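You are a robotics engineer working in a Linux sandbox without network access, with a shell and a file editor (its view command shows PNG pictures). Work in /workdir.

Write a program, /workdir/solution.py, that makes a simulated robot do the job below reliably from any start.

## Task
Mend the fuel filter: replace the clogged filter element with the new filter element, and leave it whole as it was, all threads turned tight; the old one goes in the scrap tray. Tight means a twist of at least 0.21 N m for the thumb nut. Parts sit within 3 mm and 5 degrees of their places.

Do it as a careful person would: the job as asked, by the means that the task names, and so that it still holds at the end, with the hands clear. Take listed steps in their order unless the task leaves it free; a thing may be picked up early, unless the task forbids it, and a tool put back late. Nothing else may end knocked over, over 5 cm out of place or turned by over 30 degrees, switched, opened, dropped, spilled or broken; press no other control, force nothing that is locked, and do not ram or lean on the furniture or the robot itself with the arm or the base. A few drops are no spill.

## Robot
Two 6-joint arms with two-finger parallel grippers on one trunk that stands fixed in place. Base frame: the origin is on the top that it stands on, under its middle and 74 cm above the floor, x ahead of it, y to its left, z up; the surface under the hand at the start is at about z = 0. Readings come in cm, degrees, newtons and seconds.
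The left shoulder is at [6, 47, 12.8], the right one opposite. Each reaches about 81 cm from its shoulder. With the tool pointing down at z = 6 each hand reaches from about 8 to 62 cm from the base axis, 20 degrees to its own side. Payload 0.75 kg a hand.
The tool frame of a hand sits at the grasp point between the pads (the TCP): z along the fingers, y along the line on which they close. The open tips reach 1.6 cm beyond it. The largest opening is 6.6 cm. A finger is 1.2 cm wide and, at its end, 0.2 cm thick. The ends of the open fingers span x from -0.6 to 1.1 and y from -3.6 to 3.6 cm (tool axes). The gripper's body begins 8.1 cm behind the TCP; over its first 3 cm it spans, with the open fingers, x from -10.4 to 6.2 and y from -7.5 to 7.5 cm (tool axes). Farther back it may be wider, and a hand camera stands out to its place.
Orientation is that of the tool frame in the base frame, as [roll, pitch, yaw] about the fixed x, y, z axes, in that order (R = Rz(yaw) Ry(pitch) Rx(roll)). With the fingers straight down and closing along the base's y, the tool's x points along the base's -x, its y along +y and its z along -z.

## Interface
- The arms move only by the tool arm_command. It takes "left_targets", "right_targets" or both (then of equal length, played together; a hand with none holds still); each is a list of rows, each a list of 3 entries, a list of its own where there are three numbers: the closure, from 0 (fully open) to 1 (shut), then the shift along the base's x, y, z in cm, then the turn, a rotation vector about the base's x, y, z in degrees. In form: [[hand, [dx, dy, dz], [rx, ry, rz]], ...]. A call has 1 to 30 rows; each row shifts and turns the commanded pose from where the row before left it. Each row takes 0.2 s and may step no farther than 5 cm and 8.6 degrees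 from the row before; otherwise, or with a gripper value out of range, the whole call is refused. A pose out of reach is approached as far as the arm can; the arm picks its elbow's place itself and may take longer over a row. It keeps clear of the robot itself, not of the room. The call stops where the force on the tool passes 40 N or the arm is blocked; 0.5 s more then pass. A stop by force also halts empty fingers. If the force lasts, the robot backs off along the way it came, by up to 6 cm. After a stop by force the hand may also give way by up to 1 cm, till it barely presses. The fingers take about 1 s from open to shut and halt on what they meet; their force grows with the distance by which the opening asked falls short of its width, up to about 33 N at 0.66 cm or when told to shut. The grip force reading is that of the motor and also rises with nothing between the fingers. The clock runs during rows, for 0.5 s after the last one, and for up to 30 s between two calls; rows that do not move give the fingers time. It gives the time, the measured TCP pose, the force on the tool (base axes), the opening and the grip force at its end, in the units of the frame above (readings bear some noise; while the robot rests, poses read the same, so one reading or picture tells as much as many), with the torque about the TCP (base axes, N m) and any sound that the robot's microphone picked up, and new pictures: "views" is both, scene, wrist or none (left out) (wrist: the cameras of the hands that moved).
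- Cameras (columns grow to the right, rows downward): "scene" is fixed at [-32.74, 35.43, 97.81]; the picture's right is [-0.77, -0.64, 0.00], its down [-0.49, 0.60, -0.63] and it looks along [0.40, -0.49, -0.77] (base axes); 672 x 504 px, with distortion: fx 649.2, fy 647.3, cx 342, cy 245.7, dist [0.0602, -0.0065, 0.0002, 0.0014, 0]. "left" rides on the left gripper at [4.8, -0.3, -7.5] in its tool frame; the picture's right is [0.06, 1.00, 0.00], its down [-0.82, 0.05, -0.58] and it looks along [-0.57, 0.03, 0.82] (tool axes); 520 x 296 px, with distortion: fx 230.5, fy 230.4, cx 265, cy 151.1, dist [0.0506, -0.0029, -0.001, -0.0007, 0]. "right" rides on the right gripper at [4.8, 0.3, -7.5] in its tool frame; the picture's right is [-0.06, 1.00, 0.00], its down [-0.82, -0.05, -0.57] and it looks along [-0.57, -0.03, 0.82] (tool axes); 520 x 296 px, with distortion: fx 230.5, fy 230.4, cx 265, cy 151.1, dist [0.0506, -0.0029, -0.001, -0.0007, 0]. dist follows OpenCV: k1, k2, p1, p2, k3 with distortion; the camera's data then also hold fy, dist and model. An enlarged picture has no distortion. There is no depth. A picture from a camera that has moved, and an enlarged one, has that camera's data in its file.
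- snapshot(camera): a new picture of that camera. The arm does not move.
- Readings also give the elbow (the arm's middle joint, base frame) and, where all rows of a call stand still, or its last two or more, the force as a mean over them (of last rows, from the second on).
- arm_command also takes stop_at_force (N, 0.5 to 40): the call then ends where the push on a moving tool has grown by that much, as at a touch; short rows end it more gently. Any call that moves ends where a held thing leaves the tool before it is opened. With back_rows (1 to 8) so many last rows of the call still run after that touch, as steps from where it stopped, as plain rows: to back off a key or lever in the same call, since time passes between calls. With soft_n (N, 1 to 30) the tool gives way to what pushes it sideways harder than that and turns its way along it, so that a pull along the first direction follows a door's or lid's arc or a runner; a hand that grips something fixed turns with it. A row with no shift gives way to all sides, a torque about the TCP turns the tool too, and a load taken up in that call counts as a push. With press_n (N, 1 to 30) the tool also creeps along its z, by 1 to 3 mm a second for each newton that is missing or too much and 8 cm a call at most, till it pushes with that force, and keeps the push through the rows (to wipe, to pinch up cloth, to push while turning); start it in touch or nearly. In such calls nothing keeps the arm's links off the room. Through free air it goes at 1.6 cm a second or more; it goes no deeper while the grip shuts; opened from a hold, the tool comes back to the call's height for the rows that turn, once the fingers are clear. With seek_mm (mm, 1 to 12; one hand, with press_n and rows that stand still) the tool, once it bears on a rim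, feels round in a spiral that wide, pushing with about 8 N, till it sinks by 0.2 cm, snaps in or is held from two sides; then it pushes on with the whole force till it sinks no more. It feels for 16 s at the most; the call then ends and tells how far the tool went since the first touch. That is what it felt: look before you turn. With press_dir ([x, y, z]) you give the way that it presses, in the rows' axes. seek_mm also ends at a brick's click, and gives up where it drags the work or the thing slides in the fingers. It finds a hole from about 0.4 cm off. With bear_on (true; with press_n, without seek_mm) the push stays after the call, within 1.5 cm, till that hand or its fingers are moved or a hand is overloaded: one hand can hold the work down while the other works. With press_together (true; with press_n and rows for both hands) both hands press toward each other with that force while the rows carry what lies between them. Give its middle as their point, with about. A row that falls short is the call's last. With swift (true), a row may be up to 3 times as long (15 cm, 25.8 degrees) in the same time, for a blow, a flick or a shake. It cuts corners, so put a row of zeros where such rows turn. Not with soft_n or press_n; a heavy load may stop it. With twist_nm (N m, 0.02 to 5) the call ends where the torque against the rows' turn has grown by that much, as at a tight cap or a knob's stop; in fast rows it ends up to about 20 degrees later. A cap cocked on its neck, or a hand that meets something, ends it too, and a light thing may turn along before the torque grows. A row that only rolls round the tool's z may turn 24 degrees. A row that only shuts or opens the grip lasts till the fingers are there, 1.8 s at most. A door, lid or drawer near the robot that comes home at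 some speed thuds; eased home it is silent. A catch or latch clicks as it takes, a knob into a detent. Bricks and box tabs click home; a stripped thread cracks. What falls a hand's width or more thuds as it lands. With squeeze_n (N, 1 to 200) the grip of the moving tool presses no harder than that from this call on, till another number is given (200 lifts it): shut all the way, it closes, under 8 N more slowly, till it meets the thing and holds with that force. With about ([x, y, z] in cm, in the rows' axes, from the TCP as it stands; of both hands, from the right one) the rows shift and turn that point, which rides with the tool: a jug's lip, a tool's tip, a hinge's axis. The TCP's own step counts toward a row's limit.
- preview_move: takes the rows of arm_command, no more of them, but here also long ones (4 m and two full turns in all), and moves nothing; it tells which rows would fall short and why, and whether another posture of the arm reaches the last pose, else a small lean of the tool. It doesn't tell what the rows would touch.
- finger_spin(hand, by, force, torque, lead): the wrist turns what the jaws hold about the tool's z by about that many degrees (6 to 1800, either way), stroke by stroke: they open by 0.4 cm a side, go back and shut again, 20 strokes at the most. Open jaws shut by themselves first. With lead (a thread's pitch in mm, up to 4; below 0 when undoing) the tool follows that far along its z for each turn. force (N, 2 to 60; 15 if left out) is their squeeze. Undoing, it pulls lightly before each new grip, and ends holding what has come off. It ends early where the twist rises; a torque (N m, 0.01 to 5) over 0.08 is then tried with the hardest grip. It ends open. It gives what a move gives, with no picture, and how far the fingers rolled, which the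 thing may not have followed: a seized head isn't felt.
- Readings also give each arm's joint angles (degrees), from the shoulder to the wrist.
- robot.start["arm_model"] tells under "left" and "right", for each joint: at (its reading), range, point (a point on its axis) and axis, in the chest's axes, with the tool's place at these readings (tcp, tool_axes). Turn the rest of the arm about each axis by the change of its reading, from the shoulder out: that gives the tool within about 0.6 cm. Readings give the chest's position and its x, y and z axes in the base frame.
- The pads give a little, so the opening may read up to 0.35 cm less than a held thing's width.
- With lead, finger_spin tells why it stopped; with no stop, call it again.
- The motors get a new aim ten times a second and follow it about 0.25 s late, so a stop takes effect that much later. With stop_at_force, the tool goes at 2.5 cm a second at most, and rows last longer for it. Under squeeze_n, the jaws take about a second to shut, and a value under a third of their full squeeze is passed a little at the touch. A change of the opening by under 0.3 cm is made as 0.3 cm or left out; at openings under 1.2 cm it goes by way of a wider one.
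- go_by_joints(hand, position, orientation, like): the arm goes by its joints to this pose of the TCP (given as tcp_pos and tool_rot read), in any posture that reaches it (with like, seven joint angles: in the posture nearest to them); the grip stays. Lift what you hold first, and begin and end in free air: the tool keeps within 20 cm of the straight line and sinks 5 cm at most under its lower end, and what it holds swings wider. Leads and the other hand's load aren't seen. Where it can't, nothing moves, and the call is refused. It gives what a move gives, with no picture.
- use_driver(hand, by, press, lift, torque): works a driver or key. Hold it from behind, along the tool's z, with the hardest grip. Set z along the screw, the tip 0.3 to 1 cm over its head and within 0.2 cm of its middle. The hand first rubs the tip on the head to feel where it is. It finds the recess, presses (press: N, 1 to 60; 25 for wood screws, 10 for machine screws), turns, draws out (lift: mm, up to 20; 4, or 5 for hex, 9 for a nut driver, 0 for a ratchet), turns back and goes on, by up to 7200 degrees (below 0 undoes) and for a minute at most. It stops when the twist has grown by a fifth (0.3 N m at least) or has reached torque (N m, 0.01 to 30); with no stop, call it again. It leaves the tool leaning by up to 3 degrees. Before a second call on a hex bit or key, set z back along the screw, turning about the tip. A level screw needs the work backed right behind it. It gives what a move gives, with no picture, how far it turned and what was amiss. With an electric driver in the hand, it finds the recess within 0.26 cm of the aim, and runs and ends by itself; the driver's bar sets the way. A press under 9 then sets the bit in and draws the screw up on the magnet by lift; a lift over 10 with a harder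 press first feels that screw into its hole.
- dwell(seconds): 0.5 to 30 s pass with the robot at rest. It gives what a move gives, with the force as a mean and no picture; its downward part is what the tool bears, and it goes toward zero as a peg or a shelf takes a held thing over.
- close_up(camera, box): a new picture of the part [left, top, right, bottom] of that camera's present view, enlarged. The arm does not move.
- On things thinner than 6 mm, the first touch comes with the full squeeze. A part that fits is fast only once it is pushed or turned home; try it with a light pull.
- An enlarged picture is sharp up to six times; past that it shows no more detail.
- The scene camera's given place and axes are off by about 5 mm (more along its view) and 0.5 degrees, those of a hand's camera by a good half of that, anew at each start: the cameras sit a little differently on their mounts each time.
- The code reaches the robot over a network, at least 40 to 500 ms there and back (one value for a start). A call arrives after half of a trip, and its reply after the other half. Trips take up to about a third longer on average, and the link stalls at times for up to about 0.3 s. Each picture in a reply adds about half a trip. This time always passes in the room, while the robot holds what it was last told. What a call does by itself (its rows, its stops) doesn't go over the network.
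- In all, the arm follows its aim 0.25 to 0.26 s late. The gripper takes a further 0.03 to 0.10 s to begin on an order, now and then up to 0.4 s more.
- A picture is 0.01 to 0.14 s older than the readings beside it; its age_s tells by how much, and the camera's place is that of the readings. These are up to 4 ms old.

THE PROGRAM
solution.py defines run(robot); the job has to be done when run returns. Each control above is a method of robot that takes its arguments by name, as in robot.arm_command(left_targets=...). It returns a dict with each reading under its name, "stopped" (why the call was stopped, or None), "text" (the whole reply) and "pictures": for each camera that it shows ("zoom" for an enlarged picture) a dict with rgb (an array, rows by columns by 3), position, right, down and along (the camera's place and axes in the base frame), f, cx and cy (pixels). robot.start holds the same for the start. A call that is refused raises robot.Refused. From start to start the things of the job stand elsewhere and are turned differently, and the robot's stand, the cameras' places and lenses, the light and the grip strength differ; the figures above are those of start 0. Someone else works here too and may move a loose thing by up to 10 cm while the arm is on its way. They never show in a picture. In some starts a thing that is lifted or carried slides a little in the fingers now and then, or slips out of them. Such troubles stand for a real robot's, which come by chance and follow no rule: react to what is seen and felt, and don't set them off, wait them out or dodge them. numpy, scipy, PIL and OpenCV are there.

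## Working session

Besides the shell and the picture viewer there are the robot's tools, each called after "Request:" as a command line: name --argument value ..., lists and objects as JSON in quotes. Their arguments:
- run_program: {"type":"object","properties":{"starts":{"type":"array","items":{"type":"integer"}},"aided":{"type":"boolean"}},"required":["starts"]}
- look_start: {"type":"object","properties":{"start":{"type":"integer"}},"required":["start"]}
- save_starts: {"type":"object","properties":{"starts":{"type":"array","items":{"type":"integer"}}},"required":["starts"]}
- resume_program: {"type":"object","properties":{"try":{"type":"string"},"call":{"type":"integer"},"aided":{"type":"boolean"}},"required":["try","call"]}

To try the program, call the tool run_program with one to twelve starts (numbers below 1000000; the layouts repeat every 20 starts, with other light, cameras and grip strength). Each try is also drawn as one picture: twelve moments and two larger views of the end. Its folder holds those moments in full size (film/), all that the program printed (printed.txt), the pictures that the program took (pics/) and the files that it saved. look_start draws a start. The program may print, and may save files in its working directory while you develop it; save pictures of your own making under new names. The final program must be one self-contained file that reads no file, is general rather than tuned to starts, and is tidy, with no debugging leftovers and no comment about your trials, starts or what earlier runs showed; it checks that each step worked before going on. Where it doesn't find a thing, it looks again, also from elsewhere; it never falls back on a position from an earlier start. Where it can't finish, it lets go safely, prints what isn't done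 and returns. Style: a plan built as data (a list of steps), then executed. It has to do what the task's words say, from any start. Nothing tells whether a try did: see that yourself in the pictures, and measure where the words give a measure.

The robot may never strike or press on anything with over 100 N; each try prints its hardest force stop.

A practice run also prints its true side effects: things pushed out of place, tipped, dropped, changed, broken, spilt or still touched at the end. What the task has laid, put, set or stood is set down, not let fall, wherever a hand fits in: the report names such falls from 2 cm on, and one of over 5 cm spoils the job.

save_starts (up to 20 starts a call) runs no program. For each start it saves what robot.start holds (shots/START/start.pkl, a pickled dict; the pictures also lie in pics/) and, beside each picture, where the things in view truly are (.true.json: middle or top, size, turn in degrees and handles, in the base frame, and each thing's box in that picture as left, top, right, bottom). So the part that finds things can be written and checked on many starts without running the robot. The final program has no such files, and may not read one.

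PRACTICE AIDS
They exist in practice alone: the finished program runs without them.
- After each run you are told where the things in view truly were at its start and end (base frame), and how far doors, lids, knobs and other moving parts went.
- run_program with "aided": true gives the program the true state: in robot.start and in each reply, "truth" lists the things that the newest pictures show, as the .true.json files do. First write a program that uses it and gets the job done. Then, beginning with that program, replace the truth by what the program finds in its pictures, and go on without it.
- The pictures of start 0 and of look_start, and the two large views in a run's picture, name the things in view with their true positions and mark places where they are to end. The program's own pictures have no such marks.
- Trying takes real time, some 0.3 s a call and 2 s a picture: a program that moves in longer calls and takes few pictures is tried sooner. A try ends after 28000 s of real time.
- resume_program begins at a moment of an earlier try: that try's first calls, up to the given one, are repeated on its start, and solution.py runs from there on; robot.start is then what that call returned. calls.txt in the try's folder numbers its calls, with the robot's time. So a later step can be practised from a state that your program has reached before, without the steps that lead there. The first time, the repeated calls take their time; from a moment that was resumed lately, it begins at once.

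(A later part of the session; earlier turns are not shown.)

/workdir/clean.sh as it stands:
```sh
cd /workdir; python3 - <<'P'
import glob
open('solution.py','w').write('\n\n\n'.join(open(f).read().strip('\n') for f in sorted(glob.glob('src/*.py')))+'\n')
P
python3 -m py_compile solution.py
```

Request:
run_program --starts '[3121,3122,3124,3127,3129,3130,3131,3132,3133,3139]' --aided true

```text
start 3121: the program ran to its end; ended at 4271 s after 1227 calls; force stops 0; side effects: ws filter nut on the floor; picture: runs/073_start3121/film.png
truly, at the start (base frame, cm): new filter element middle [37.2, -13.5, 4.1], turned -56.0 degrees; filter cover middle [27.0, 5.0, 9.7], turned -90.0 degrees; thumb nut middle [27.0, 5.0, 13.5], turned -90.0 degrees; scrap top [30.0, 26.0, 0.4], turned -90.0 degrees; scrap tray middle [30.0, 26.0, 1.8], turned -90.0 degrees; valve pack middle [29.4, 41.0, 1.1], turned 180.0 degrees; leaflet middle [59.1, -1.4, 13.3], turned -94.0 degrees; ball bearing middle [3.4, 9.0, 0.7], turned -97.0 degrees
truly, at the end (base frame, cm): new filter element middle [37.2, -13.5, 4.1], turned -56.0 degrees; filter cover middle [27.0, 5.0, 9.7], turned -90.0 degrees; scrap top [30.0, 26.0, 0.4], turned -90.0 degrees; valve pack middle [29.4, 41.0, 1.1], turned 180.0 degrees; scrap tray middle [30.0, 26.0, 1.8], turned -90.0 degrees; duct tape middle [59.0, -50.0, 2.4], turned -30.0 degrees
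set the thumb nut aside: the thumb nut slipped out of the fingers
set the thumb nut aside: the thumb nut was not found
set the thumb nut aside: the thumb nut was not found
set the thumb nut aside: the thumb nut was not found
set the thumb nut aside: the thumb nut was not found
set the thumb nut aside: the thumb nut was not found
set the thumb nut aside: the thumb nut was not found
set the thumb nut aside: the thumb nut was not found
Not done: set the thumb nut aside; set the cover aside; put the clogged element in the scrap tray; put the new element in; put the cover on; start the thumb nut on its thread; turn the thumb nut tight; see that the scrap tray is in its place

start 3122: the program ran to its end; ended at 1082 s after 526 calls; force stops 0; side effects: none; picture: runs/073_start3122/film.png
truly, at the start (base frame, cm): new filter element middle [30.6, -14.7, 4.1], turned -28.0 degrees; filter cover middle [27.0, 5.0, 9.7], turned -90.0 degrees; thumb nut middle [27.0, 5.0, 13.5], turned -90.0 degrees; scrap top [30.0, 26.0, 0.4], turned -90.0 degrees; scrap tray middle [30.0, 26.0, 1.8], turned -90.0 degrees; leaflet middle [54.0, 9.1, 13.3], turned -86.0 degrees; ball bearing middle [3.4, 9.0, 0.7], turned -97.0 degrees; valve pack middle [29.4, 41.0, 1.1], turned 180.0 degrees; duct tape middle [59.0, -50.0, 2.4], turned -30.0 degrees
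truly, at the end (base frame, cm): filter cover middle [27.0, 5.0, 9.7], turned -101.0 degrees; thumb nut middle [27.0, 5.0, 13.5], turned 81.0 degrees; clogged filter element middle [29.9, 27.2, 4.5], turned -66.0 degrees; scrap top [30.1, 26.0, 0.4], turned -90.0 degrees; valve pack middle [29.4, 41.0, 1.1], turned 180.0 degrees; scrap tray middle [30.1, 26.0, 1.8], turned -90.0 degrees; duct tape middle [59.0, -50.0, 2.4], turned -30.0 degrees
set the thumb nut aside: the thumb nut slipped out of the fingers
set the cover aside: the cover slipped out of the fingers
set the cover aside: the cover slipped out of the fingers
put the new element in: the new element slipped out of the fingers
Done: the filter is whole and tight with the new element, and the old one is in the scrap tray.

start 3124: the program ran to its end; ended at 1040 s after 578 calls; force stops 0; side effects: none; picture: runs/073_start3124/film.png
truly, at the start (base frame, cm): new filter element middle [19.2, -10.4, 4.1], turned -13.0 degrees; filter cover middle [27.0, 5.0, 9.7], turned -90.0 degrees; thumb nut middle [27.0, 5.0, 13.5], turned -90.0 degrees; scrap top [30.0, 26.0, 0.4], turned -90.0 degrees; scrap tray middle [30.0, 26.0, 1.8], turned -90.0 degrees; valve pack middle [29.4, 41.0, 1.1], turned 180.0 degrees; duct tape middle [59.0, -50.0, 2.4], turned -30.0 degrees; leaflet middle [50.0, -3.0, 13.3], turned -92.0 degrees; ball bearing middle [3.4, 9.0, 0.7], turned -97.0 degrees
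truly, at the end (base frame, cm): filter cover middle [27.0, 5.1, 9.7], turned -97.0 degrees; thumb nut middle [27.0, 5.0, 13.5], turned 55.0 degrees; clogged filter element middle [29.7, 27.2, 4.5], turned -66.0 degrees; scrap top [30.0, 26.0, 0.4], turned -90.0 degrees; valve pack middle [29.4, 41.0, 1.1], turned 180.0 degrees; scrap tray middle [30.0, 26.0, 1.8], turned -90.0 degrees; duct tape middle [59.0, -50.0, 2.4], turned -30.0 degrees
put the new element in: the new element slipped out of the fingers
put the new element in: the new element slipped out of the fingers
put the new element in: the new element slipped out of the fingers
Done: the filter is whole and tight with the new element, and the old one is in the scrap tray.

start 3127: the program ran to its end; ended at 789 s after 480 calls; force stops 0; side effects: none; picture: runs/073_start3127/film.png
truly, at the start (base frame, cm): new filter element middle [14.3, -24.4, 4.1], turned -136.0 degrees; filter cover middle [12.0, -10.0, 9.7], turned -90.0 degrees; thumb nut middle [12.0, -10.0, 13.5], turned -90.0 degrees; scrap top [15.0, 11.0, 0.4], turned -90.0 degrees; leaflet middle [41.5, -21.7, 13.3], turned -77.0 degrees; duct tape middle [44.0, -65.0, 2.4], turned -30.0 degrees; valve pack middle [14.4, 26.0, 1.1], turned 180.0 degrees
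truly, at the end (base frame, cm): filter cover middle [12.0, -10.1, 9.7], turned -83.0 degrees; thumb nut middle [12.0, -10.0, 13.5], turned 53.0 degrees; clogged filter element middle [15.0, 9.4, 4.5], turned -89.0 degrees; scrap top [15.0, 11.0, 0.4], turned -90.0 degrees; leaflet middle [41.5, -21.7, 13.3], turned -77.0 degrees; duct tape middle [44.0, -65.0, 2.4], turned -30.0 degrees; valve pack middle [14.4, 26.0, 1.1], turned 180.0 degrees
put the cover on: the cover is not where it was
Done: the filter is whole and tight with the new element, and the old one is in the scrap tray.

start 3129: the program ran to its end; ended at 1016 s after 544 calls; force stops 0; side effects: ws element old was dropped, not set down; picture: runs/073_start3129/film.png
truly, at the start (base frame, cm): new filter element middle [16.3, -24.6, 4.1], turned 92.0 degrees; filter cover middle [27.0, -15.0, 9.7], turned -90.0 degrees; thumb nut middle [27.0, -15.0, 13.5], turned -90.0 degrees; scrap top [30.0, 6.0, 0.4], turned -90.0 degrees; leaflet middle [53.7, -14.4, 13.3], turned -93.0 degrees; valve pack middle [29.4, 21.0, 1.1], turned 180.0 degrees
truly, at the end (base frame, cm): filter cover middle [27.0, -15.1, 9.7], turned -92.0 degrees; thumb nut middle [27.0, -15.0, 13.5], turned 62.0 degrees; clogged filter element middle [29.7, 4.5, 4.5], turned -80.0 degrees; scrap top [30.0, 6.0, 0.4], turned -90.0 degrees; valve pack middle [29.4, 21.0, 1.1], turned 180.0 degrees
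set the cover aside: the cover slipped out of the fingers
put the clogged element in the scrap tray: the clogged element slipped out of the fingers
Done: the filter is whole and tight with the new element, and the old one is in the scrap tray.

start 3130: the program ran to its end; ended at 926 s after 584 calls; force stops 0; side effects: none; picture: runs/073_start3130/film.png
truly, at the start (base frame, cm): new filter element middle [28.4, -13.1, 4.1], turned 98.0 degrees; filter cover middle [27.0, 5.0, 9.7], turned -90.0 degrees; thumb nut middle [27.0, 5.0, 13.5], turned -90.0 degrees; scrap top [30.0, 26.0, 0.4], turned -90.0 degrees; scrap tray middle [30.0, 26.0, 1.8], turned -90.0 degrees; valve pack middle [29.4, 41.0, 1.1], turned 180.0 degrees; leaflet middle [58.3, 1.5, 13.3], turned -95.0 degrees; ball bearing middle [3.4, 9.0, 0.7], turned -97.0 degrees; duct tape middle [59.0, -50.0, 2.4], turned -30.0 degrees
truly, at the end (base frame, cm): filter cover middle [27.1, 5.1, 9.7], turned -96.0 degrees; thumb nut middle [27.0, 5.0, 13.5], turned 52.0 degrees; clogged filter element middle [29.7, 25.8, 3.0], turned 91.0 degrees; scrap top [30.0, 26.1, 0.4], turned -90.0 degrees; valve pack middle [29.4, 41.0, 1.1], turned 180.0 degrees; scrap tray middle [30.0, 26.1, 1.8], turned -90.0 degrees; duct tape middle [59.0, -50.0, 2.4], turned -30.0 degrees
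set the cover aside: the cover slipped out of the fingers
put the clogged element in the scrap tray: the clogged element slipped out of the fingers
put the clogged element in the scrap tray: the clogged element slipped out of the fingers
Done: the filter is whole and tight with the new element, and the old one is in the scrap tray.

start 3131: the program ran to its end; ended at 1307 s after 769 calls; force stops 0; side effects: none; picture: runs/073_start3131/film.png
truly, at the start (base frame, cm): new filter element middle [36.9, -11.9, 4.1], turned 90.0 degrees; filter cover middle [27.0, 5.0, 9.7], turned -90.0 degrees; thumb nut middle [27.0, 5.0, 13.5], turned -90.0 degrees; scrap top [30.0, 26.0, 0.4], turned -90.0 degrees; scrap tray middle [30.0, 26.0, 1.8], turned -90.0 degrees; leaflet middle [58.4, 8.2, 13.3], turned -86.0 degrees; valve pack middle [29.4, 41.0, 1.1], turned 180.0 degrees; ball bearing middle [3.4, 9.0, 0.7], turned -97.0 degrees
truly, at the end (base frame, cm): filter cover middle [27.0, 5.0, 9.7], turned -92.0 degrees; thumb nut middle [27.0, 5.0, 13.5], turned -2.0 degrees; clogged filter element middle [29.9, 27.3, 4.5], turned -66.0 degrees; scrap top [30.0, 26.0, 0.4], turned -90.0 degrees; valve pack middle [29.4, 41.0, 1.1], turned 180.0 degrees; scrap tray middle [30.0, 26.0, 1.8], turned -90.0 degrees; duct tape middle [59.0, -50.0, 2.4], turned -30.0 degrees
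set the cover aside: the cover slipped out of the fingers
put the new element in: the new element slipped out of the fingers
start the thumb nut on its thread: the thumb nut sits askew in the fingers
start the thumb nut on its thread: the thumb nut slipped out of the fingers
Done: the filter is whole and tight with the new element, and the old one is in the scrap tray.

start 3132: the program ran to its end; ended at 6645 s after 1495 calls; force stops 0; side effects: ws filter cover on the floor; picture: runs/073_start3132/film.png
truly, at the start (base frame, cm): new filter element middle [22.3, -18.3, 4.1], turned -85.0 degrees; filter cover middle [27.0, 5.0, 9.7], turned -90.0 degrees; thumb nut middle [27.0, 5.0, 13.5], turned -90.0 degrees; scrap top [30.0, 26.0, 0.4], turned -90.0 degrees; scrap tray middle [30.0, 26.0, 1.8], turned -90.0 degrees; valve pack middle [29.4, 41.0, 1.1], turned 180.0 degrees; leaflet middle [54.0, 6.6, 13.3], turned -101.0 degrees; duct tape middle [59.0, -50.0, 2.4], turned -30.0 degrees; ball bearing middle [3.4, 9.0, 0.7], turned -97.0 degrees
truly, at the end (base frame, cm): new filter element middle [22.3, -18.3, 4.1], turned -85.0 degrees; thumb nut middle [14.3, 5.8, 0.9], turned -61.0 degrees; clogged filter element middle [27.0, 5.0, 5.9], turned -90.0 degrees; scrap top [30.0, 26.0, 0.4], turned -90.0 degrees; valve pack middle [29.4, 41.0, 1.1], turned 180.0 degrees; scrap tray middle [30.0, 26.0, 1.8], turned -90.0 degrees; duct tape middle [59.0, -50.0, 2.4], turned -30.0 degrees
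set the cover aside: the cover slipped out of the fingers
set the cover aside: the cover was not found
set the cover aside: the cover was not found
set the cover aside: the cover was not found
set the cover aside: the cover was not found
set the cover aside: the cover was not found
set the cover aside: the cover was not found
set the cover aside: the cover was not found
Not done: set the cover aside; put the clogged element in the scrap tray; put the new element in; put the cover on; start the thumb nut on its thread; turn the thumb nut tight; see that the scrap tray is in its place

start 3133: the program ran to its end; ended at 1424 s after 636 calls; force stops 0; side effects: none; picture: runs/073_start3133/film.png
truly, at the start (base frame, cm): new filter element middle [21.4, -22.8, 4.1], turned 125.0 degrees; filter cover middle [12.0, -10.0, 9.7], turned -90.0 degrees; thumb nut middle [12.0, -10.0, 13.5], turned -90.0 degrees; scrap top [15.0, 11.0, 0.4], turned -90.0 degrees; leaflet middle [42.2, -13.7, 13.3], turned -102.0 degrees; duct tape middle [44.0, -65.0, 2.4], turned -30.0 degrees; valve pack middle [14.4, 26.0, 1.1], turned 180.0 degrees
truly, at the end (base frame, cm): filter cover middle [12.0, -9.9, 9.7], turned -66.0 degrees; thumb nut middle [12.0, -10.0, 13.5], turned -140.0 degrees; clogged filter element middle [15.4, 12.6, 4.5], turned -88.0 degrees; scrap top [15.0, 11.0, 0.4], turned -90.0 degrees; duct tape middle [44.0, -65.0, 2.4], turned -30.0 degrees; valve pack middle [14.4, 26.0, 1.1], turned 180.0 degrees; leaflet middle [43.9, -13.6, 13.3], turned -99.0 degrees
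set the thumb nut aside: the thumb nut slipped out of the fingers
set the cover aside: the cover slipped out of the fingers
start the thumb nut on its thread: the thumb nut slipped out of the fingers
Done: the filter is whole and tight with the new element, and the old one is in the scrap tray.

start 3139: the program ran to its end; ended at 1160 s after 672 calls; force stops 0; side effects: none; picture: runs/073_start3139/film.png
truly, at the start (base frame, cm): new filter element middle [11.2, 18.9, 4.1], turned -102.0 degrees; filter cover middle [13.0, 5.0, 9.7], turned 90.0 degrees; thumb nut middle [13.0, 5.0, 13.5], turned 90.0 degrees; scrap top [10.0, -16.0, 0.4], turned 90.0 degrees; ball bearing middle [36.6, 1.0, 0.7], turned 83.0 degrees; valve pack middle [10.6, -31.0, 1.1], turned 0.0 degrees
truly, at the end (base frame, cm): new filter element middle [13.0, 5.0, 5.9], turned -102.0 degrees; filter cover middle [12.9, 5.0, 9.7], turned 83.0 degrees; thumb nut middle [13.0, 5.0, 13.5], turned -41.0 degrees; clogged filter element middle [9.7, -17.4, 4.5], turned 122.0 degrees; scrap top [10.0, -15.9, 0.4], turned 90.0 degrees; valve pack middle [10.6, -31.0, 1.1], turned 0.0 degrees
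set the thumb nut aside: the thumb nut slipped out of the fingers
set the cover aside: the cover slipped out of the fingers
put the clogged element in the scrap tray: the clogged element slipped out of the fingers
Done: the filter is whole and tight with the new element, and the old one is in the scrap tray.
```

```bash
cd /workdir && cp dev/clean_068.py solution.py; for n in 3121 3132; do echo == $n; grep -n -m1 -B6 -A8 "DROP" runs/073_start$n/log.txt | cut -c1-220; done; echo == 3129; sed -n '/put the clogged/,/put the new element in/p' runs/073_start3129/log.txt | grep -v "settle\|judge\|matches" | cut -c1-230
```

```text
== 3121
93-[267s #128]   roll -30 j6 -115 [26.58  4.88 15.52] lean [ 0.18 -0.33] F [ 0.3 -3.8  0.2] Mz -0.08 w 3.1
94-[270s #129]   roll -260 j6 144 [26.59  4.96 15.69] lean [-0.23 -0.36] F [ 1.2 -2.6 -0.4] Mz -0.02 w 3.1
95-[272s #130]   pull [-0.1 -0.4 -1.9]
96-[272s #130]   comes off True 16.63
97-[273s #131] ===== set the thumb nut aside
98-[273s #131]  next move thumb nut left grip tilt 0 w 3.1 to [13.5  4.5  0.9] lean 0 to 0 goal cpu 0.4
99:[276s #132] DROP thumb nut [25.33  4.97 17.17] lean 1 to 57 filter [26.62  4.85]
100-[277s #133] SOUND heard thud, thud
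101-[277s #133]  released thumb nut 3 [25.33  4.97 17.17] lean 1 to 57
102-[277s #133] PRINT set the thumb nut aside: the thumb nut slipped out of the fingers
103-[286s #135]   travel left [32.8  13.37 30.96] tilt 10 j6 -95 err [-0.33  0.19  0.67  0.24 -0.27 -0.21]
104-[286s #136]    TRUTH moved thumb nut [27.   5.  13.5] -> [ 41.  302.  -72.4] tilt 90
105-[291s #137]   travel left [22.93 13.26 31.5 ] tilt 0 j6 -3 err [-0.42  0.27  0.41  0.47 -0.09 -0.49]
106-[295s #139]   travel left [16.96  5.41 30.96] tilt 10 j6 90 err [-0.26 -0.14  0.29  0.12 -0.16 -0.38]
107-[295s #140]    judge [28.26  1.22 11.95] lean 59 to -61 score 0.32 [0.22, 0.36, 0.31]
== 3132
107-[306s #150]   travel left [26.09  4.83 17.8 ] tilt 0 j6 2 err [ 0.22  0.17  0.11 -0.49  0.23  0.33]
108-[315s #156]   settle [-0.06  0.    0.09 -0.05 -0.11 -0.05] F [ 1. -2.  0.]
109-[323s #164]   advance -> None n 8 end [-0.07  0.06 -0.01] Fz [1, 1, 0, 1, 0, 2, 1, 1] Fxy [0.3 1. ]
110-[324s #165]   settle [-0.01 -0.05 -0.03  0.08  0.28  0.09] F [-1.6  3.2 -1.2]
111-[325s #166]  closed cover 3.11 32.9
112-[333s #168] SOUND heard thud
113:[333s #168] DROP cover [19.13 11.03 16.22] lean 0 to 97 filter [26.09  4.83]
114-[334s #169] SOUND heard thud, thud
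115-[334s #169]  released cover 3 [19.13 11.03 16.22] lean 0 to 97
116-[334s #169] PRINT set the cover aside: the cover slipped out of the fingers
117-[338s #170]   travel left [33.58 10.28 27.7 ] tilt 0 j6 -89 err [ 0.01  0.55  0.28  0.01 -0.    0.07]
118-[338s #171]    TRUTH moved filter cover [27.   5.   9.7] -> [ -8.9 104.3 -71.1] tilt 0
119-[343s #172]   travel left [22.37 13.12 27.7 ] tilt 0 j6 2 err [-0.08  0.37  0.43 -0.49 -0.58 -0.72]
120-[348s #174]   travel left [17.62  2.57 27.7 ] tilt 0 j6 93 err [-0.08  0.39  0.17  0.1  -0.27 -0.69]
121-[348s #175]    judge [24.6   5.55 11.28] lean 21 to -15 score 0.27 [0.23, 0.29, 0.26]
== 3129
[348s #154] ===== put the clogged element in the scrap tray
[351s #155]   travel right [25.9  -2.82 22.  ] tilt 0 j6 0 err [ 0.12  0.23 -0.26 -0.   -0.01 -0.28]
[354s #157]   travel right [25.9  -2.82 22.  ] tilt 0 j6 -1 err [ 0.08  0.13 -0.25 -0.25  0.05 -0.08]
[354s #158]  tray [30.   6.3  0. ] 90.0 [[30.0, 6.0, 0.4], -90.0]
[354s #158]  next move clogged element right grip tilt 20 w 5.3 to [30.   6.3  4.5] lean 0 to 0 goal cpu 2.3
[364s #160]   travel right [ 25.91 -16.85  15.62] tilt 20 j6 -1 err [ 0.11  0.11 -0.29 -0.37  0.06  0.22]
[380s #173]   advance -> None n 11 end [-0.1  -0.05 -0.06] Fz [2, 1, 2, 2, 0, 2, 1, 1, 1, 0, 1] Fxy [-0.7 -0.4]
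[384s #176]  closed clogged element 5.29 33.1
[396s #178] SOUND heard thud
[396s #178] DROP clogged element [29.91  6.46 13.92] lean 1 to -131 filter [ 27.27 -14.8 ]
[397s #179]  released clogged element 3 [29.91  6.46 13.92] lean 1 to -131
[397s #179] PRINT put the clogged element in the scrap tray: the clogged element slipped out of the fingers
[399s #180]   travel right [25.9  -2.82 22.  ] tilt 0 j6 -1 err [-0.09  0.11 -0.17 -0.05 -0.05  0.11]
[399s #181]    TRUTH moved clogged filter element [ 27.  -15.    5.9] -> [31.   6.   4.5] tilt 0
[402s #182]   travel right [25.88 -3.11 22.  ] tilt 0 j6 -1 err [-0.04  0.2  -0.41 -0.09  0.08  0.07]
[402s #183]  tray [30.  6.  0.] 90.0 [[30.0, 6.0, 0.4], -90.0]
[405s #184]   travel right [25.87 -2.62 22.  ] tilt 0 j6 -1 err [-0.17  0.02 -0.03 -0.03  0.11  0.1 ]
[411s #186]   travel right [19.94  3.47 20.48] tilt 20 j6 91 err [-0.3   0.19 -0.49  0.22  0.19  0.74]
[416s #188]   travel right [26.1  -4.25 20.26] tilt 10 j6 -1 err [-0.15  0.02 -0.5  -0.47  0.68  0.27]
[421s #190]   travel right [35.98 -4.07 20.48] tilt 20 j6 -93 err [-0.02  0.16 -0.05  0.23 -0.62  0.22]
[421s #191]  inspected clogged element [31.2  6.6  4.1] True [31.2   6.25  4.5 ] lean 0 to -145 true [31.0, 6.0, 4.5] tilt 0 yaw -79.0
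[430s #192]   travel right [25.88 -3.11 22.  ] tilt 0 j6 -1 err [-0.33  0.14 -0.21  0.16 -0.03  0.46]
[433s #194]   travel right [25.62 -3.13 22.  ] tilt 0 j6 0 err [-0.05  0.11 -0.19 -0.01 -0.11 -0.11]
[433s #195]  tray [29.7  6.   0. ] 90.0 [[30.0, 6.0, 0.4], -90.0]
[433s #195]  next move clogged element left grip tilt 0 w 5.3 to [29.7  4.5  4.5] lean 0 to 0 goal cpu 2.4
[443s #196]   travel right [ 28.01 -47.01  32.  ] tilt 0 j6 -1 err [-0.23  0.19 -0.36 -0.08  0.24  0.79]
[453s #199]   travel left [22.62 -1.3  22.9 ] tilt 20 j6 0 err [-0.23 -0.14 -0.03  0.02  0.19 -0.36]
[453s #200]   cal filter 0.79 191 state [ 0.78 -0.22  0.22 -1.99 -1.21  0.77  0.02 -0.12  0.05 -0.23  0.02  0.01 -0.22 -1.11  0.01] misfit 1.73
[457s #201]   travel left [23.44 -5.12 20.76] tilt 20 j6 -1 err [-0.21 -0.02  0.1   0.02  0.15  0.08]
[457s #202]   cal filter 0.77 174 state [ 0.85 -0.5   0.61 -2.14 -1.22  1.2   0.   -0.15  0.07 -0.2   0.04  0.02 -0.24 -0.82  0.35] misfit 1.92
[457s #203]   cal fingers sup 0.92 d [-0.16 -0.08 -0.11  0.04 -0.09 -0.14]
[462s #204]   travel left [27.94 -9.07 18.15] tilt 30 j6 -74 err [-0.15 -0.09  0.03 -0.07  0.1   0.18]
[462s #205]   cal filter 0.79 164 state [ 0.46 -0.14  0.16 -1.21 -0.9   0.04  0.08 -0.04 -0.01  0.07  0.55 -0.02 -0.26 -0.62  0.18] misfit 2.68
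[469s #206]   travel left [ 22.46 -10.74  18.15] tilt 30 j6 74 err [-0.08  0.09 -0.4   0.52  0.01  0.14]
[469s #207]   cal filter 0.78 179 state [ 0.87 -0.05  0.11 -2.12 -1.09  1.03  0.15 -0.02 -0.04  0.36  0.22 -0.09 -0.17 -0.57  0.44] misfit 3.74
[474s #208]   travel left [ 25.82 -11.57  17.02] tilt 30 j6 -1 err [-0.15 -0.04  0.1   0.06  0.14 -0.07]
[474s #209]   cal filter 0.81 93 state [ 0.86 -0.39  0.61 -2.09 -1.35  0.81  0.14 -0.01 -0.03  0.41  0.26 -0.07 -0.19 -0.5   0.29] misfit 4.56
[474s #210]   cal fingers sup 0.89 d [-0.02  0.04 -0.02  0.08  0.02  0.01]
[474s #210]  calibrated left [ 27.09 -15.34   0.  ] 89.54 true [14.9, -0.8, 2.9]
[474s #210]  next move clogged element left grip tilt 0 w 5.3 to [29.7  4.5  4.5] lean 0 to 0 goal cpu 2.4
[483s #212]   travel left [31.13  6.2  13.8 ] tilt 0 j6 -30 err [-0.11  0.01 -0.04  0.27  0.04  0.16]
[486s #214]   measure clogged element 2.5 True (0.74, [-0.06, -0.4, 0.06, -0.75, -0.29, -0.07]) [31.14  5.85  4.56] lean 0 to -145 true [31.0, 6.0, 4.5] tilt 0 yaw -79.0
[493s #220]   measure clogged element 0.8 True (0.73, [0.02, -0.04, -0.02, -0.8, -0.34, -0.08]) [31.16  5.81  4.54] lean 0 to -145 true [31.0, 6.0, 4.5] tilt 0 yaw -79.0
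[503s #229]   advance -> None n 9 end [-0.02  0.01  0.11] Fz [1, 0, 1, 1, 1, 1, 1, 0, 0] Fxy [ 0.3 -0.2]
[503s #230]   measure clogged element 0.6 True (0.8, [-0.05, 0.04, 0.11, -0.83, -0.44, -0.09]) [31.11  5.85  4.65] lean 0 to -145 true [31.0, 6.0, 4.5] tilt 0 yaw -79.0
[506s #231]  closed clogged element 5.22 33.3
[513s #233]   travel left [29.7  4.5 14.1] tilt 0 j6 -31 err [-0.33 -0.11 -0.23  0.19  0.02 -0.5 ]
[517s #235]   hold clogged element [0.8, 0.51, 0.8] d [ 0.   -0.03 -0.2  -0.21 -1.32  0.  ] [29.49  4.26 10.14] lean 1 to 113 true [29.4, 4.4, 10.1] tilt 0 yaw -82.0
[537s #253]   advance -> 0.1 n 13 end [ 0.05 -0.08  0.1 ] Fz [0, 1, 1, 0, 1, 1, 1, 0, 0, 0, 1, 0, 11] Fxy [-1.4  0.9]
[540s #255]  released clogged element 1 [29.75  4.4   4.6 ] lean 0 to 101
[546s #257]   travel left [24.7  14.66 22.  ] tilt 0 j6 -1 err [ 0.02  0.18  0.22 -0.32 -0.31  0.23]
[546s #258]    TRUTH moved clogged filter element [29.4  4.4 10.1] -> [29.7  4.5  4.5] tilt 0
[548s #259]   travel left [25.17 14.89 22.  ] tilt 0 j6 -1 err [ 0.05 -0.02  0.14 -0.09 -0.18  0.12]
[548s #260]  tray [30.3  6.3  0. ] 90.0 [[30.0, 6.0, 0.4], -90.0]
[548s #261]   measure clogged element 2.0 True (0.78, [0.02, 0.01, 0.01, -0.43, -0.63, -0.0]) [29.78  4.41  4.51] lean 0 to 0 true [29.7, 4.5, 4.5] tilt 0 yaw -80.0
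[548s #261] ===== put the new element in
```

```bash
cd /workdir && python3 - <<'P'
from PIL import Image
W=Image.new('RGB',(1280,1800))
for i,n in enumerate((3121,3132,3129)):
    W.paste(Image.open(f'runs/073_start{n}/film.png').convert('RGB').crop((0,0,1280,600)),(0,600*i))
W.save('pics/stress_073.png')
P
```

```text
(no output)
```

View /workdir/pics/stress_073.png

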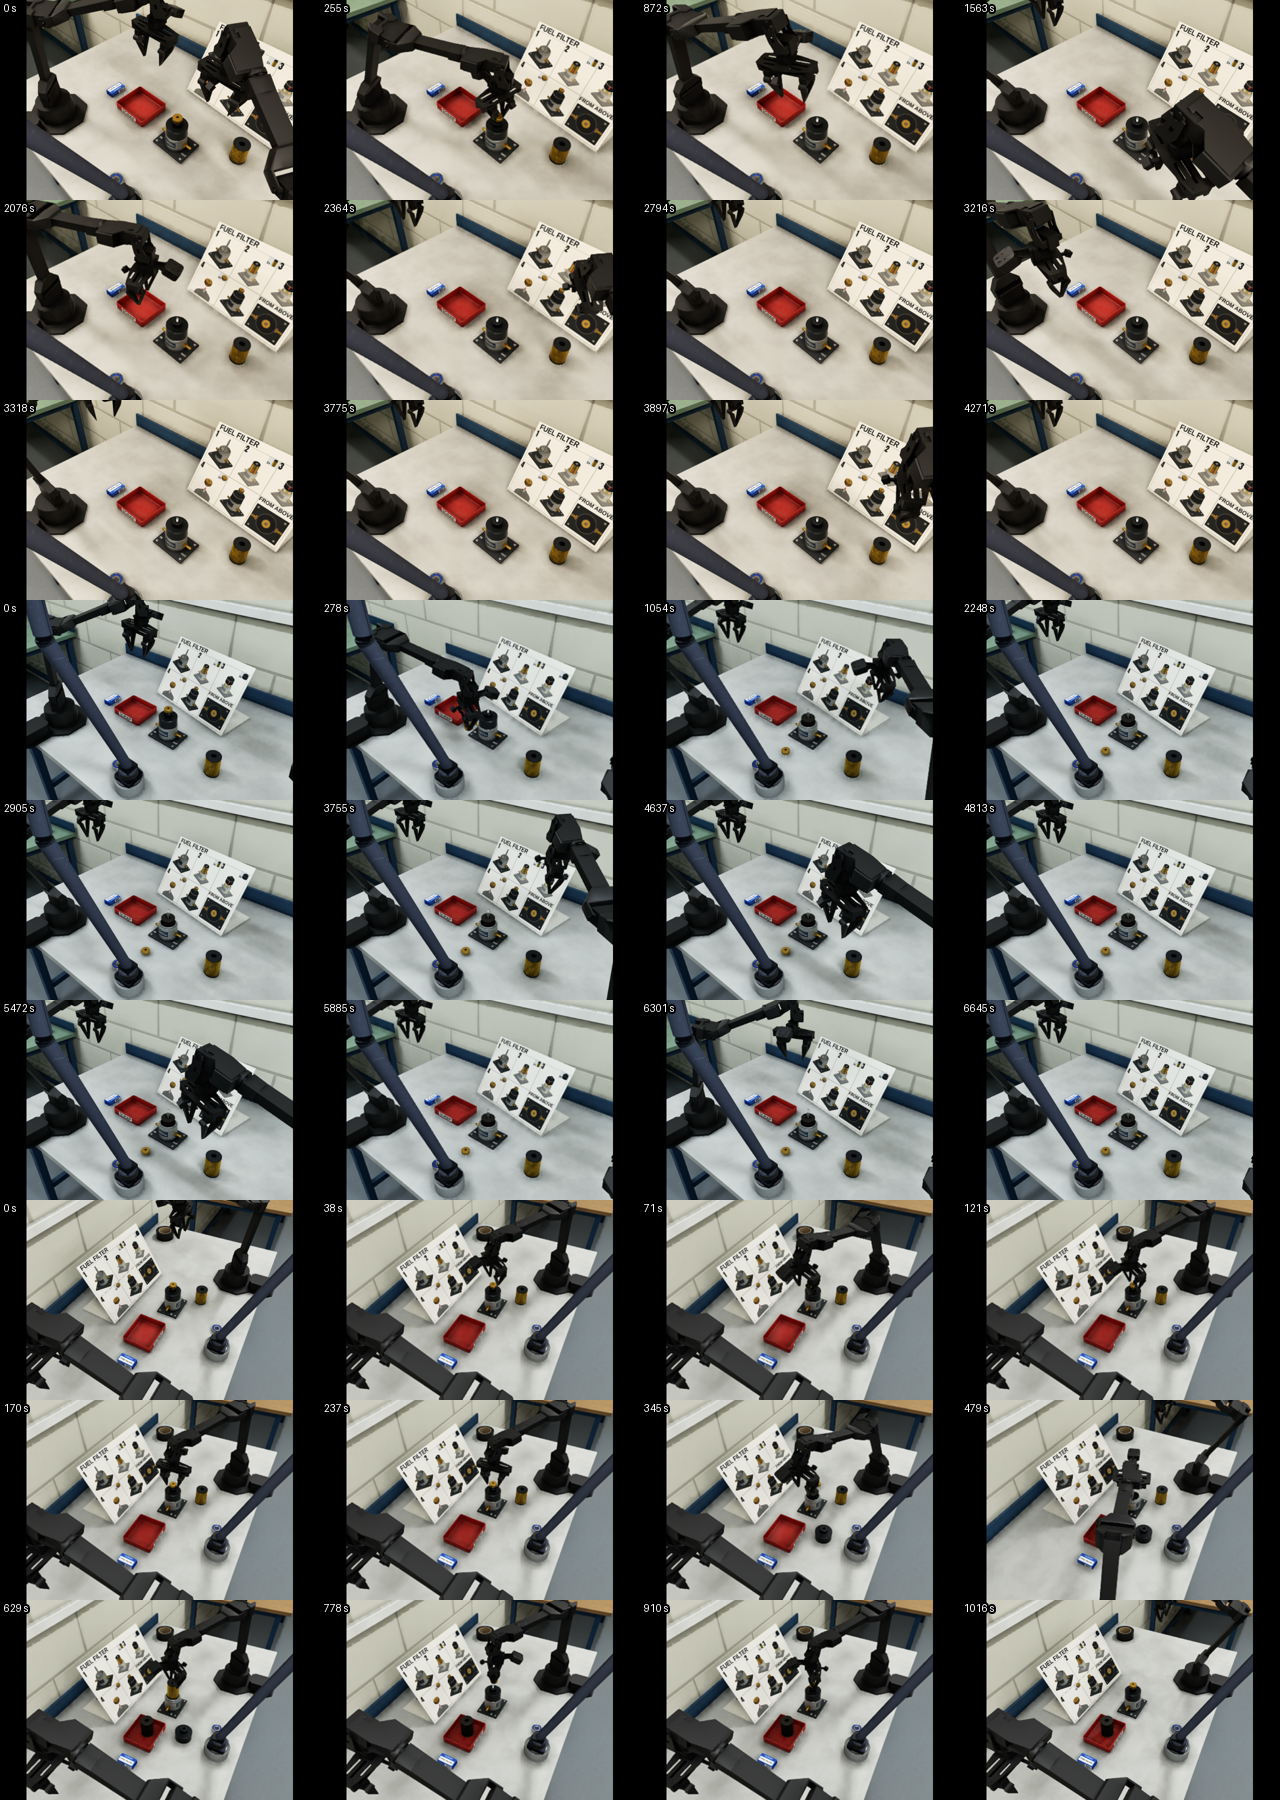

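```bash
cd /workdir && for n in 3122 3124 3130 3131 3133 3139; do echo "$n: $(grep "next move\|PRINT" runs/073_start$n/log.txt | sed -E 's/.*PRINT.*/|/; s/.*STOP.*/s/; s/.*goal.*/G/' | tr -d '\n')"; done; ./clean.sh && awk 'length>120' solution.py | wc -l; grep -n -i "debug\|trial\|pickle\|open(\|start [0-9]\|truth" solution.py; diff solution.py dev/clean_068.py; cp solution.py dev/clean_074.py; rm -rf dev/src_074; cp -r src dev/src_074
```

```text
3122: G|G|G|GG|GGG|
3124: GGGG|G|G|GGG|
3130: GG|G|G|GGGG|
3131: GG|GGG|GGG|sG|ssG|
3133: G|G|GGGG|G|
3139: G|G|GG|GGGsG|
0
1051c1051
<     def free_spots(self, count=40, spacing=3.0, but=None):
---
>     def free_spots(self, count=40, spacing=3.0):
1053c1053
<         points, rows, spots = self.table.grid[::3, ::3].reshape(-1, 3), self.obstacles(but), []
---
>         points, rows, spots = self.table.grid[::3, ::3].reshape(-1, 3), self.obstacles(), []
1726c1726
<     def next_move(self, part, goals, suits, used):
---
>     def next_move(self, part, goals, suits):
1729,1730c1729
<         The last move is made with a hand and a grip that suit. Before that, the part may be set down and taken anew,
<         at stops that are the same wherever it lies, so that each move goes on with the way; but at none already used.
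---
>         The last move is made with a hand and a grip that suit. Before that, the part may be set down and taken anew.
1749,1750c1748
<             stops = [spot @ posture for spot in self.bench.free_spots(5, 9, but=part) for posture in postures]
<             stops = [stop for stop in stops if not any(np.allclose(stop, other) for other in used)]
---
>             stops = [spot @ posture for spot in self.bench.free_spots(5, 9) for posture in postures]
1773c1771
<         part, used = self.bench.parts[key], []
---
>         part = self.bench.parts[key]
1780c1778
<             hand, grip, place = self.next_move(part, places, suits, used)
---
>             hand, grip, place = self.next_move(part, places, suits)
1789d1786
<             used.append(place)
```

Request:
run_program --starts '[7000,7001,7002,7003,7004,7005,7006,7007,7008,7009]'

```text
start 7000: the program ran to its end; ended at 833 s after 528 calls; force stops 0; side effects: none; picture: runs/074_start7000/film.png
truly, at the start (base frame, cm): new filter element middle [12.9, -23.5, 4.1], turned -125.0 degrees; filter cover middle [12.0, -10.0, 9.7], turned -90.0 degrees; thumb nut middle [12.0, -10.0, 13.5], turned -90.0 degrees; scrap top [15.0, 11.0, 0.4], turned -90.0 degrees; duct tape middle [44.0, -65.0, 2.4], turned -30.0 degrees; valve pack middle [14.4, 26.0, 1.1], turned 180.0 degrees
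truly, at the end (base frame, cm): filter cover middle [11.9, -10.0, 9.7], turned -83.0 degrees; thumb nut middle [12.0, -10.0, 13.5], turned 48.0 degrees; clogged filter element middle [15.1, 9.5, 4.5], turned -135.0 degrees; scrap top [15.0, 11.0, 0.4], turned -90.0 degrees; duct tape middle [44.0, -65.0, 2.4], turned -30.0 degrees; valve pack middle [14.4, 26.0, 1.1], turned 180.0 degrees
set the thumb nut aside: the thumb nut slipped out of the fingers
start the thumb nut on its thread: the thumb nut slipped out of the fingers
start the thumb nut on its thread: the thumb nut is not where it was
Done: the filter is whole and tight with the new element, and the old one is in the scrap tray.

start 7001: the program ran to its end; ended at 859 s after 516 calls; force stops 0; side effects: none; picture: runs/074_start7001/film.png
truly, at the start (base frame, cm): new filter element middle [37.2, -13.5, 4.1], turned -56.0 degrees; filter cover middle [27.0, 5.0, 9.7], turned -90.0 degrees; thumb nut middle [27.0, 5.0, 13.5], turned -90.0 degrees; scrap top [30.0, 26.0, 0.4], turned -90.0 degrees; scrap tray middle [30.0, 26.0, 1.8], turned -90.0 degrees; valve pack middle [29.4, 41.0, 1.1], turned 180.0 degrees; leaflet middle [59.1, -1.5, 13.3], turned -94.0 degrees; ball bearing middle [3.4, 9.0, 0.7], turned -97.0 degrees; duct tape middle [59.0, -50.0, 2.4], turned -30.0 degrees
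truly, at the end (base frame, cm): filter cover middle [27.0, 5.1, 9.7], turned -96.0 degrees; thumb nut middle [27.0, 5.0, 13.5], turned 53.0 degrees; clogged filter element middle [30.5, 27.0, 4.5], turned -81.0 degrees; scrap top [30.0, 26.0, 0.4], turned -90.0 degrees; valve pack middle [29.4, 41.0, 1.1], turned 180.0 degrees; scrap tray middle [30.0, 26.0, 1.8], turned -90.0 degrees; duct tape middle [59.0, -50.0, 2.4], turned -30.0 degrees
Done: the filter is whole and tight with the new element, and the old one is in the scrap tray.

start 7002: the program ran to its end; ended at 865 s after 553 calls; force stops 0; side effects: none; picture: runs/074_start7002/film.png
truly, at the start (base frame, cm): new filter element middle [30.6, -14.7, 4.1], turned -28.0 degrees; filter cover middle [27.0, 5.0, 9.7], turned -90.0 degrees; thumb nut middle [27.0, 5.0, 13.5], turned -90.0 degrees; scrap top [30.0, 26.0, 0.4], turned -90.0 degrees; scrap tray middle [30.0, 26.0, 1.8], turned -90.0 degrees; leaflet middle [54.0, 9.1, 13.3], turned -86.0 degrees; valve pack middle [29.4, 41.0, 1.1], turned 180.0 degrees; ball bearing middle [3.4, 9.0, 0.7], turned -97.0 degrees
truly, at the end (base frame, cm): filter cover middle [27.0, 5.1, 9.7], turned -97.0 degrees; thumb nut middle [27.0, 5.0, 13.5], turned 57.0 degrees; clogged filter element middle [29.7, 27.3, 4.5], turned -63.0 degrees; valve pack middle [29.4, 41.0, 1.1], turned 180.0 degrees; scrap tray middle [30.0, 26.0, 1.8], turned -90.0 degrees; duct tape middle [59.0, -50.0, 2.4], turned -30.0 degrees
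put the clogged element in the scrap tray: the clogged element slipped out of the fingers
Done: the filter is whole and tight with the new element, and the old one is in the scrap tray.

start 7003: the program ran to its end; ended at 700 s after 468 calls; force stops 0; side effects: none; picture: runs/074_start7003/film.png
truly, at the start (base frame, cm): new filter element middle [12.7, -10.9, 4.1], turned 139.0 degrees; filter cover middle [27.0, -15.0, 9.7], turned -90.0 degrees; thumb nut middle [27.0, -15.0, 13.5], turned -90.0 degrees; scrap top [30.0, 6.0, 0.4], turned -90.0 degrees; leaflet middle [45.0, -26.3, 13.3], turned -92.0 degrees; valve pack middle [29.4, 21.0, 1.1], turned 180.0 degrees
truly, at the end (base frame, cm): filter cover middle [27.0, -15.0, 9.7], turned -82.0 degrees; thumb nut middle [27.0, -15.0, 13.5], turned 52.0 degrees; clogged filter element middle [30.2, 7.7, 4.5], turned -80.0 degrees; scrap top [30.0, 6.0, 0.4], turned -90.0 degrees; leaflet middle [45.0, -26.3, 13.3], turned -92.0 degrees; valve pack middle [29.4, 21.0, 1.1], turned 180.0 degrees
Done: the filter is whole and tight with the new element, and the old one is in the scrap tray.

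start 7004: the program ran to its end; ended at 916 s after 488 calls; force stops 0; side effects: none; picture: runs/074_start7004/film.png
truly, at the start (base frame, cm): new filter element middle [19.2, -10.4, 4.1], turned -13.0 degrees; filter cover middle [27.0, 5.0, 9.7], turned -90.0 degrees; thumb nut middle [27.0, 5.0, 13.5], turned -90.0 degrees; scrap top [30.0, 26.0, 0.4], turned -90.0 degrees; scrap tray middle [30.0, 26.0, 1.8], turned -90.0 degrees; valve pack middle [29.4, 41.0, 1.1], turned 180.0 degrees; leaflet middle [50.0, -3.0, 13.3], turned -92.0 degrees; duct tape middle [59.0, -50.0, 2.4], turned -30.0 degrees; ball bearing middle [3.4, 9.0, 0.7], turned -97.0 degrees
truly, at the end (base frame, cm): filter cover middle [27.0, 5.1, 9.7], turned -97.0 degrees; thumb nut middle [27.0, 5.0, 13.5], turned 55.0 degrees; clogged filter element middle [30.4, 27.6, 4.5], turned -65.0 degrees; scrap top [30.0, 26.0, 0.4], turned -90.0 degrees; valve pack middle [29.4, 41.0, 1.1], turned 180.0 degrees; scrap tray middle [30.0, 26.0, 1.8], turned -90.0 degrees; duct tape middle [59.0, -50.0, 2.4], turned -30.0 degrees
Done: the filter is whole and tight with the new element, and the old one is in the scrap tray.

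start 7005: the program ran to its end; ended at 4909 s after 1478 calls; force stops 0; side effects: ws filter nut on the floor; picture: runs/074_start7005/film.png
truly, at the start (base frame, cm): new filter element middle [7.7, -24.8, 4.1], turned -128.0 degrees; filter cover middle [17.0, -15.0, 9.7], turned -90.0 degrees; thumb nut middle [17.0, -15.0, 13.5], turned -90.0 degrees; scrap top [20.0, 6.0, 0.4], turned -90.0 degrees; leaflet middle [42.8, -26.3, 13.3], turned -101.0 degrees; valve pack middle [19.4, 21.0, 1.1], turned 180.0 degrees
truly, at the end (base frame, cm): filter cover middle [17.1, -15.0, 9.7], turned -85.0 degrees; clogged filter element middle [20.0, 5.9, 4.5], turned -86.0 degrees; scrap top [20.0, 6.0, 0.4], turned -90.0 degrees; leaflet middle [42.8, -26.3, 13.3], turned -101.0 degrees; valve pack middle [19.4, 21.0, 1.1], turned 180.0 degrees; duct tape middle [49.0, -70.0, 2.4], turned -30.0 degrees
set the thumb nut aside: the thumb nut slipped out of the fingers
start the thumb nut on its thread: the thumb nut slipped out of the fingers
start the thumb nut on its thread: the thumb nut was not found
start the thumb nut on its thread: the thumb nut was not found
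start the thumb nut on its thread: the thumb nut was not found
start the thumb nut on its thread: the thumb nut was not found
start the thumb nut on its thread: the thumb nut was not found
start the thumb nut on its thread: the thumb nut was not found
start the thumb nut on its thread: the thumb nut was not found
Not done: start the thumb nut on its thread; turn the thumb nut tight; see that the scrap tray is in its place

start 7006: the program ran to its end; ended at 824 s after 517 calls; force stops 0; side effects: none; picture: runs/074_start7006/film.png
truly, at the start (base frame, cm): new filter element middle [26.2, -13.5, 4.1], turned 47.0 degrees; filter cover middle [27.0, 5.0, 9.7], turned -90.0 degrees; thumb nut middle [27.0, 5.0, 13.5], turned -90.0 degrees; scrap top [30.0, 26.0, 0.4], turned -90.0 degrees; scrap tray middle [30.0, 26.0, 1.8], turned -90.0 degrees; valve pack middle [29.4, 41.0, 1.1], turned 180.0 degrees; leaflet middle [54.5, 0.1, 13.3], turned -82.0 degrees; ball bearing middle [3.4, 9.0, 0.7], turned -97.0 degrees
truly, at the end (base frame, cm): filter cover middle [27.0, 4.9, 9.7], turned -97.0 degrees; thumb nut middle [27.0, 5.0, 13.5], turned 57.0 degrees; clogged filter element middle [30.5, 27.5, 4.5], turned -63.0 degrees; scrap top [30.0, 26.0, 0.4], turned -90.0 degrees; valve pack middle [29.4, 41.0, 1.1], turned 180.0 degrees; scrap tray middle [30.0, 26.0, 1.8], turned -90.0 degrees; duct tape middle [59.0, -50.0, 2.4], turned -30.0 degrees
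Done: the filter is whole and tight with the new element, and the old one is in the scrap tray.

start 7007: the program ran to its end; ended at 853 s after 485 calls; force stops 0; side effects: none; picture: runs/074_start7007/film.png
truly, at the start (base frame, cm): new filter element middle [14.3, -24.4, 4.1], turned -136.0 degrees; filter cover middle [12.0, -10.0, 9.7], turned -90.0 degrees; thumb nut middle [12.0, -10.0, 13.5], turned -90.0 degrees; scrap top [15.0, 11.0, 0.4], turned -90.0 degrees; leaflet middle [41.5, -21.7, 13.3], turned -77.0 degrees; valve pack middle [14.4, 26.0, 1.1], turned 180.0 degrees
truly, at the end (base frame, cm): filter cover middle [12.0, -10.1, 9.7], turned -83.0 degrees; thumb nut middle [12.0, -10.0, 13.5], turned 58.0 degrees; clogged filter element middle [15.1, 11.1, 4.5], turned -88.0 degrees; scrap top [15.0, 11.0, 0.4], turned -90.0 degrees; leaflet middle [41.5, -21.7, 13.3], turned -77.0 degrees; duct tape middle [44.0, -65.0, 2.4], turned -30.0 degrees; valve pack middle [14.4, 26.0, 1.1], turned 180.0 degrees
Done: the filter is whole and tight with the new element, and the old one is in the scrap tray.

start 7008: the program ran to its end; ended at 821 s after 512 calls; force stops 0; side effects: none; picture: runs/074_start7008/film.png
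truly, at the start (base frame, cm): new filter element middle [21.5, -24.3, 4.1], turned 32.0 degrees; filter cover middle [12.0, -10.0, 9.7], turned -90.0 degrees; thumb nut middle [12.0, -10.0, 13.5], turned -90.0 degrees; scrap top [15.0, 11.0, 0.4], turned -90.0 degrees; leaflet middle [40.4, -16.1, 13.3], turned -90.0 degrees; valve pack middle [14.4, 26.0, 1.1], turned 180.0 degrees
truly, at the end (base frame, cm): new filter element middle [12.0, -10.0, 5.9], turned 59.0 degrees; filter cover middle [12.0, -10.1, 9.7], turned -84.0 degrees; thumb nut middle [12.0, -10.0, 13.5], turned -34.0 degrees; clogged filter element middle [15.3, 11.3, 4.5], turned -89.0 degrees; scrap top [15.0, 11.1, 0.4], turned -90.0 degrees; duct tape middle [44.0, -65.0, 2.4], turned -30.0 degrees; valve pack middle [14.4, 26.0, 1.1], turned 180.0 degrees; leaflet middle [40.4, -16.1, 13.3], turned -90.0 degrees
Done: the filter is whole and tight with the new element, and the old one is in the scrap tray.

start 7009: the program ran to its end; ended at 823 s after 491 calls; force stops 0; side effects: none; picture: runs/074_start7009/film.png
truly, at the start (base frame, cm): new filter element middle [16.3, -24.6, 4.1], turned 92.0 degrees; filter cover middle [27.0, -15.0, 9.7], turned -90.0 degrees; thumb nut middle [27.0, -15.0, 13.5], turned -90.0 degrees; scrap top [30.0, 6.0, 0.4], turned -90.0 degrees; leaflet middle [53.7, -14.4, 13.3], turned -93.0 degrees; valve pack middle [29.4, 21.0, 1.1], turned 180.0 degrees
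truly, at the end (base frame, cm): filter cover middle [27.0, -15.0, 9.7], turned -83.0 degrees; thumb nut middle [27.0, -15.0, 13.5], turned 54.0 degrees; clogged filter element middle [30.2, 5.0, 4.5], turned -82.0 degrees; scrap top [30.0, 6.0, 0.4], turned -90.0 degrees
Done: the filter is whole and tight with the new element, and the old one is in the scrap tray.
```

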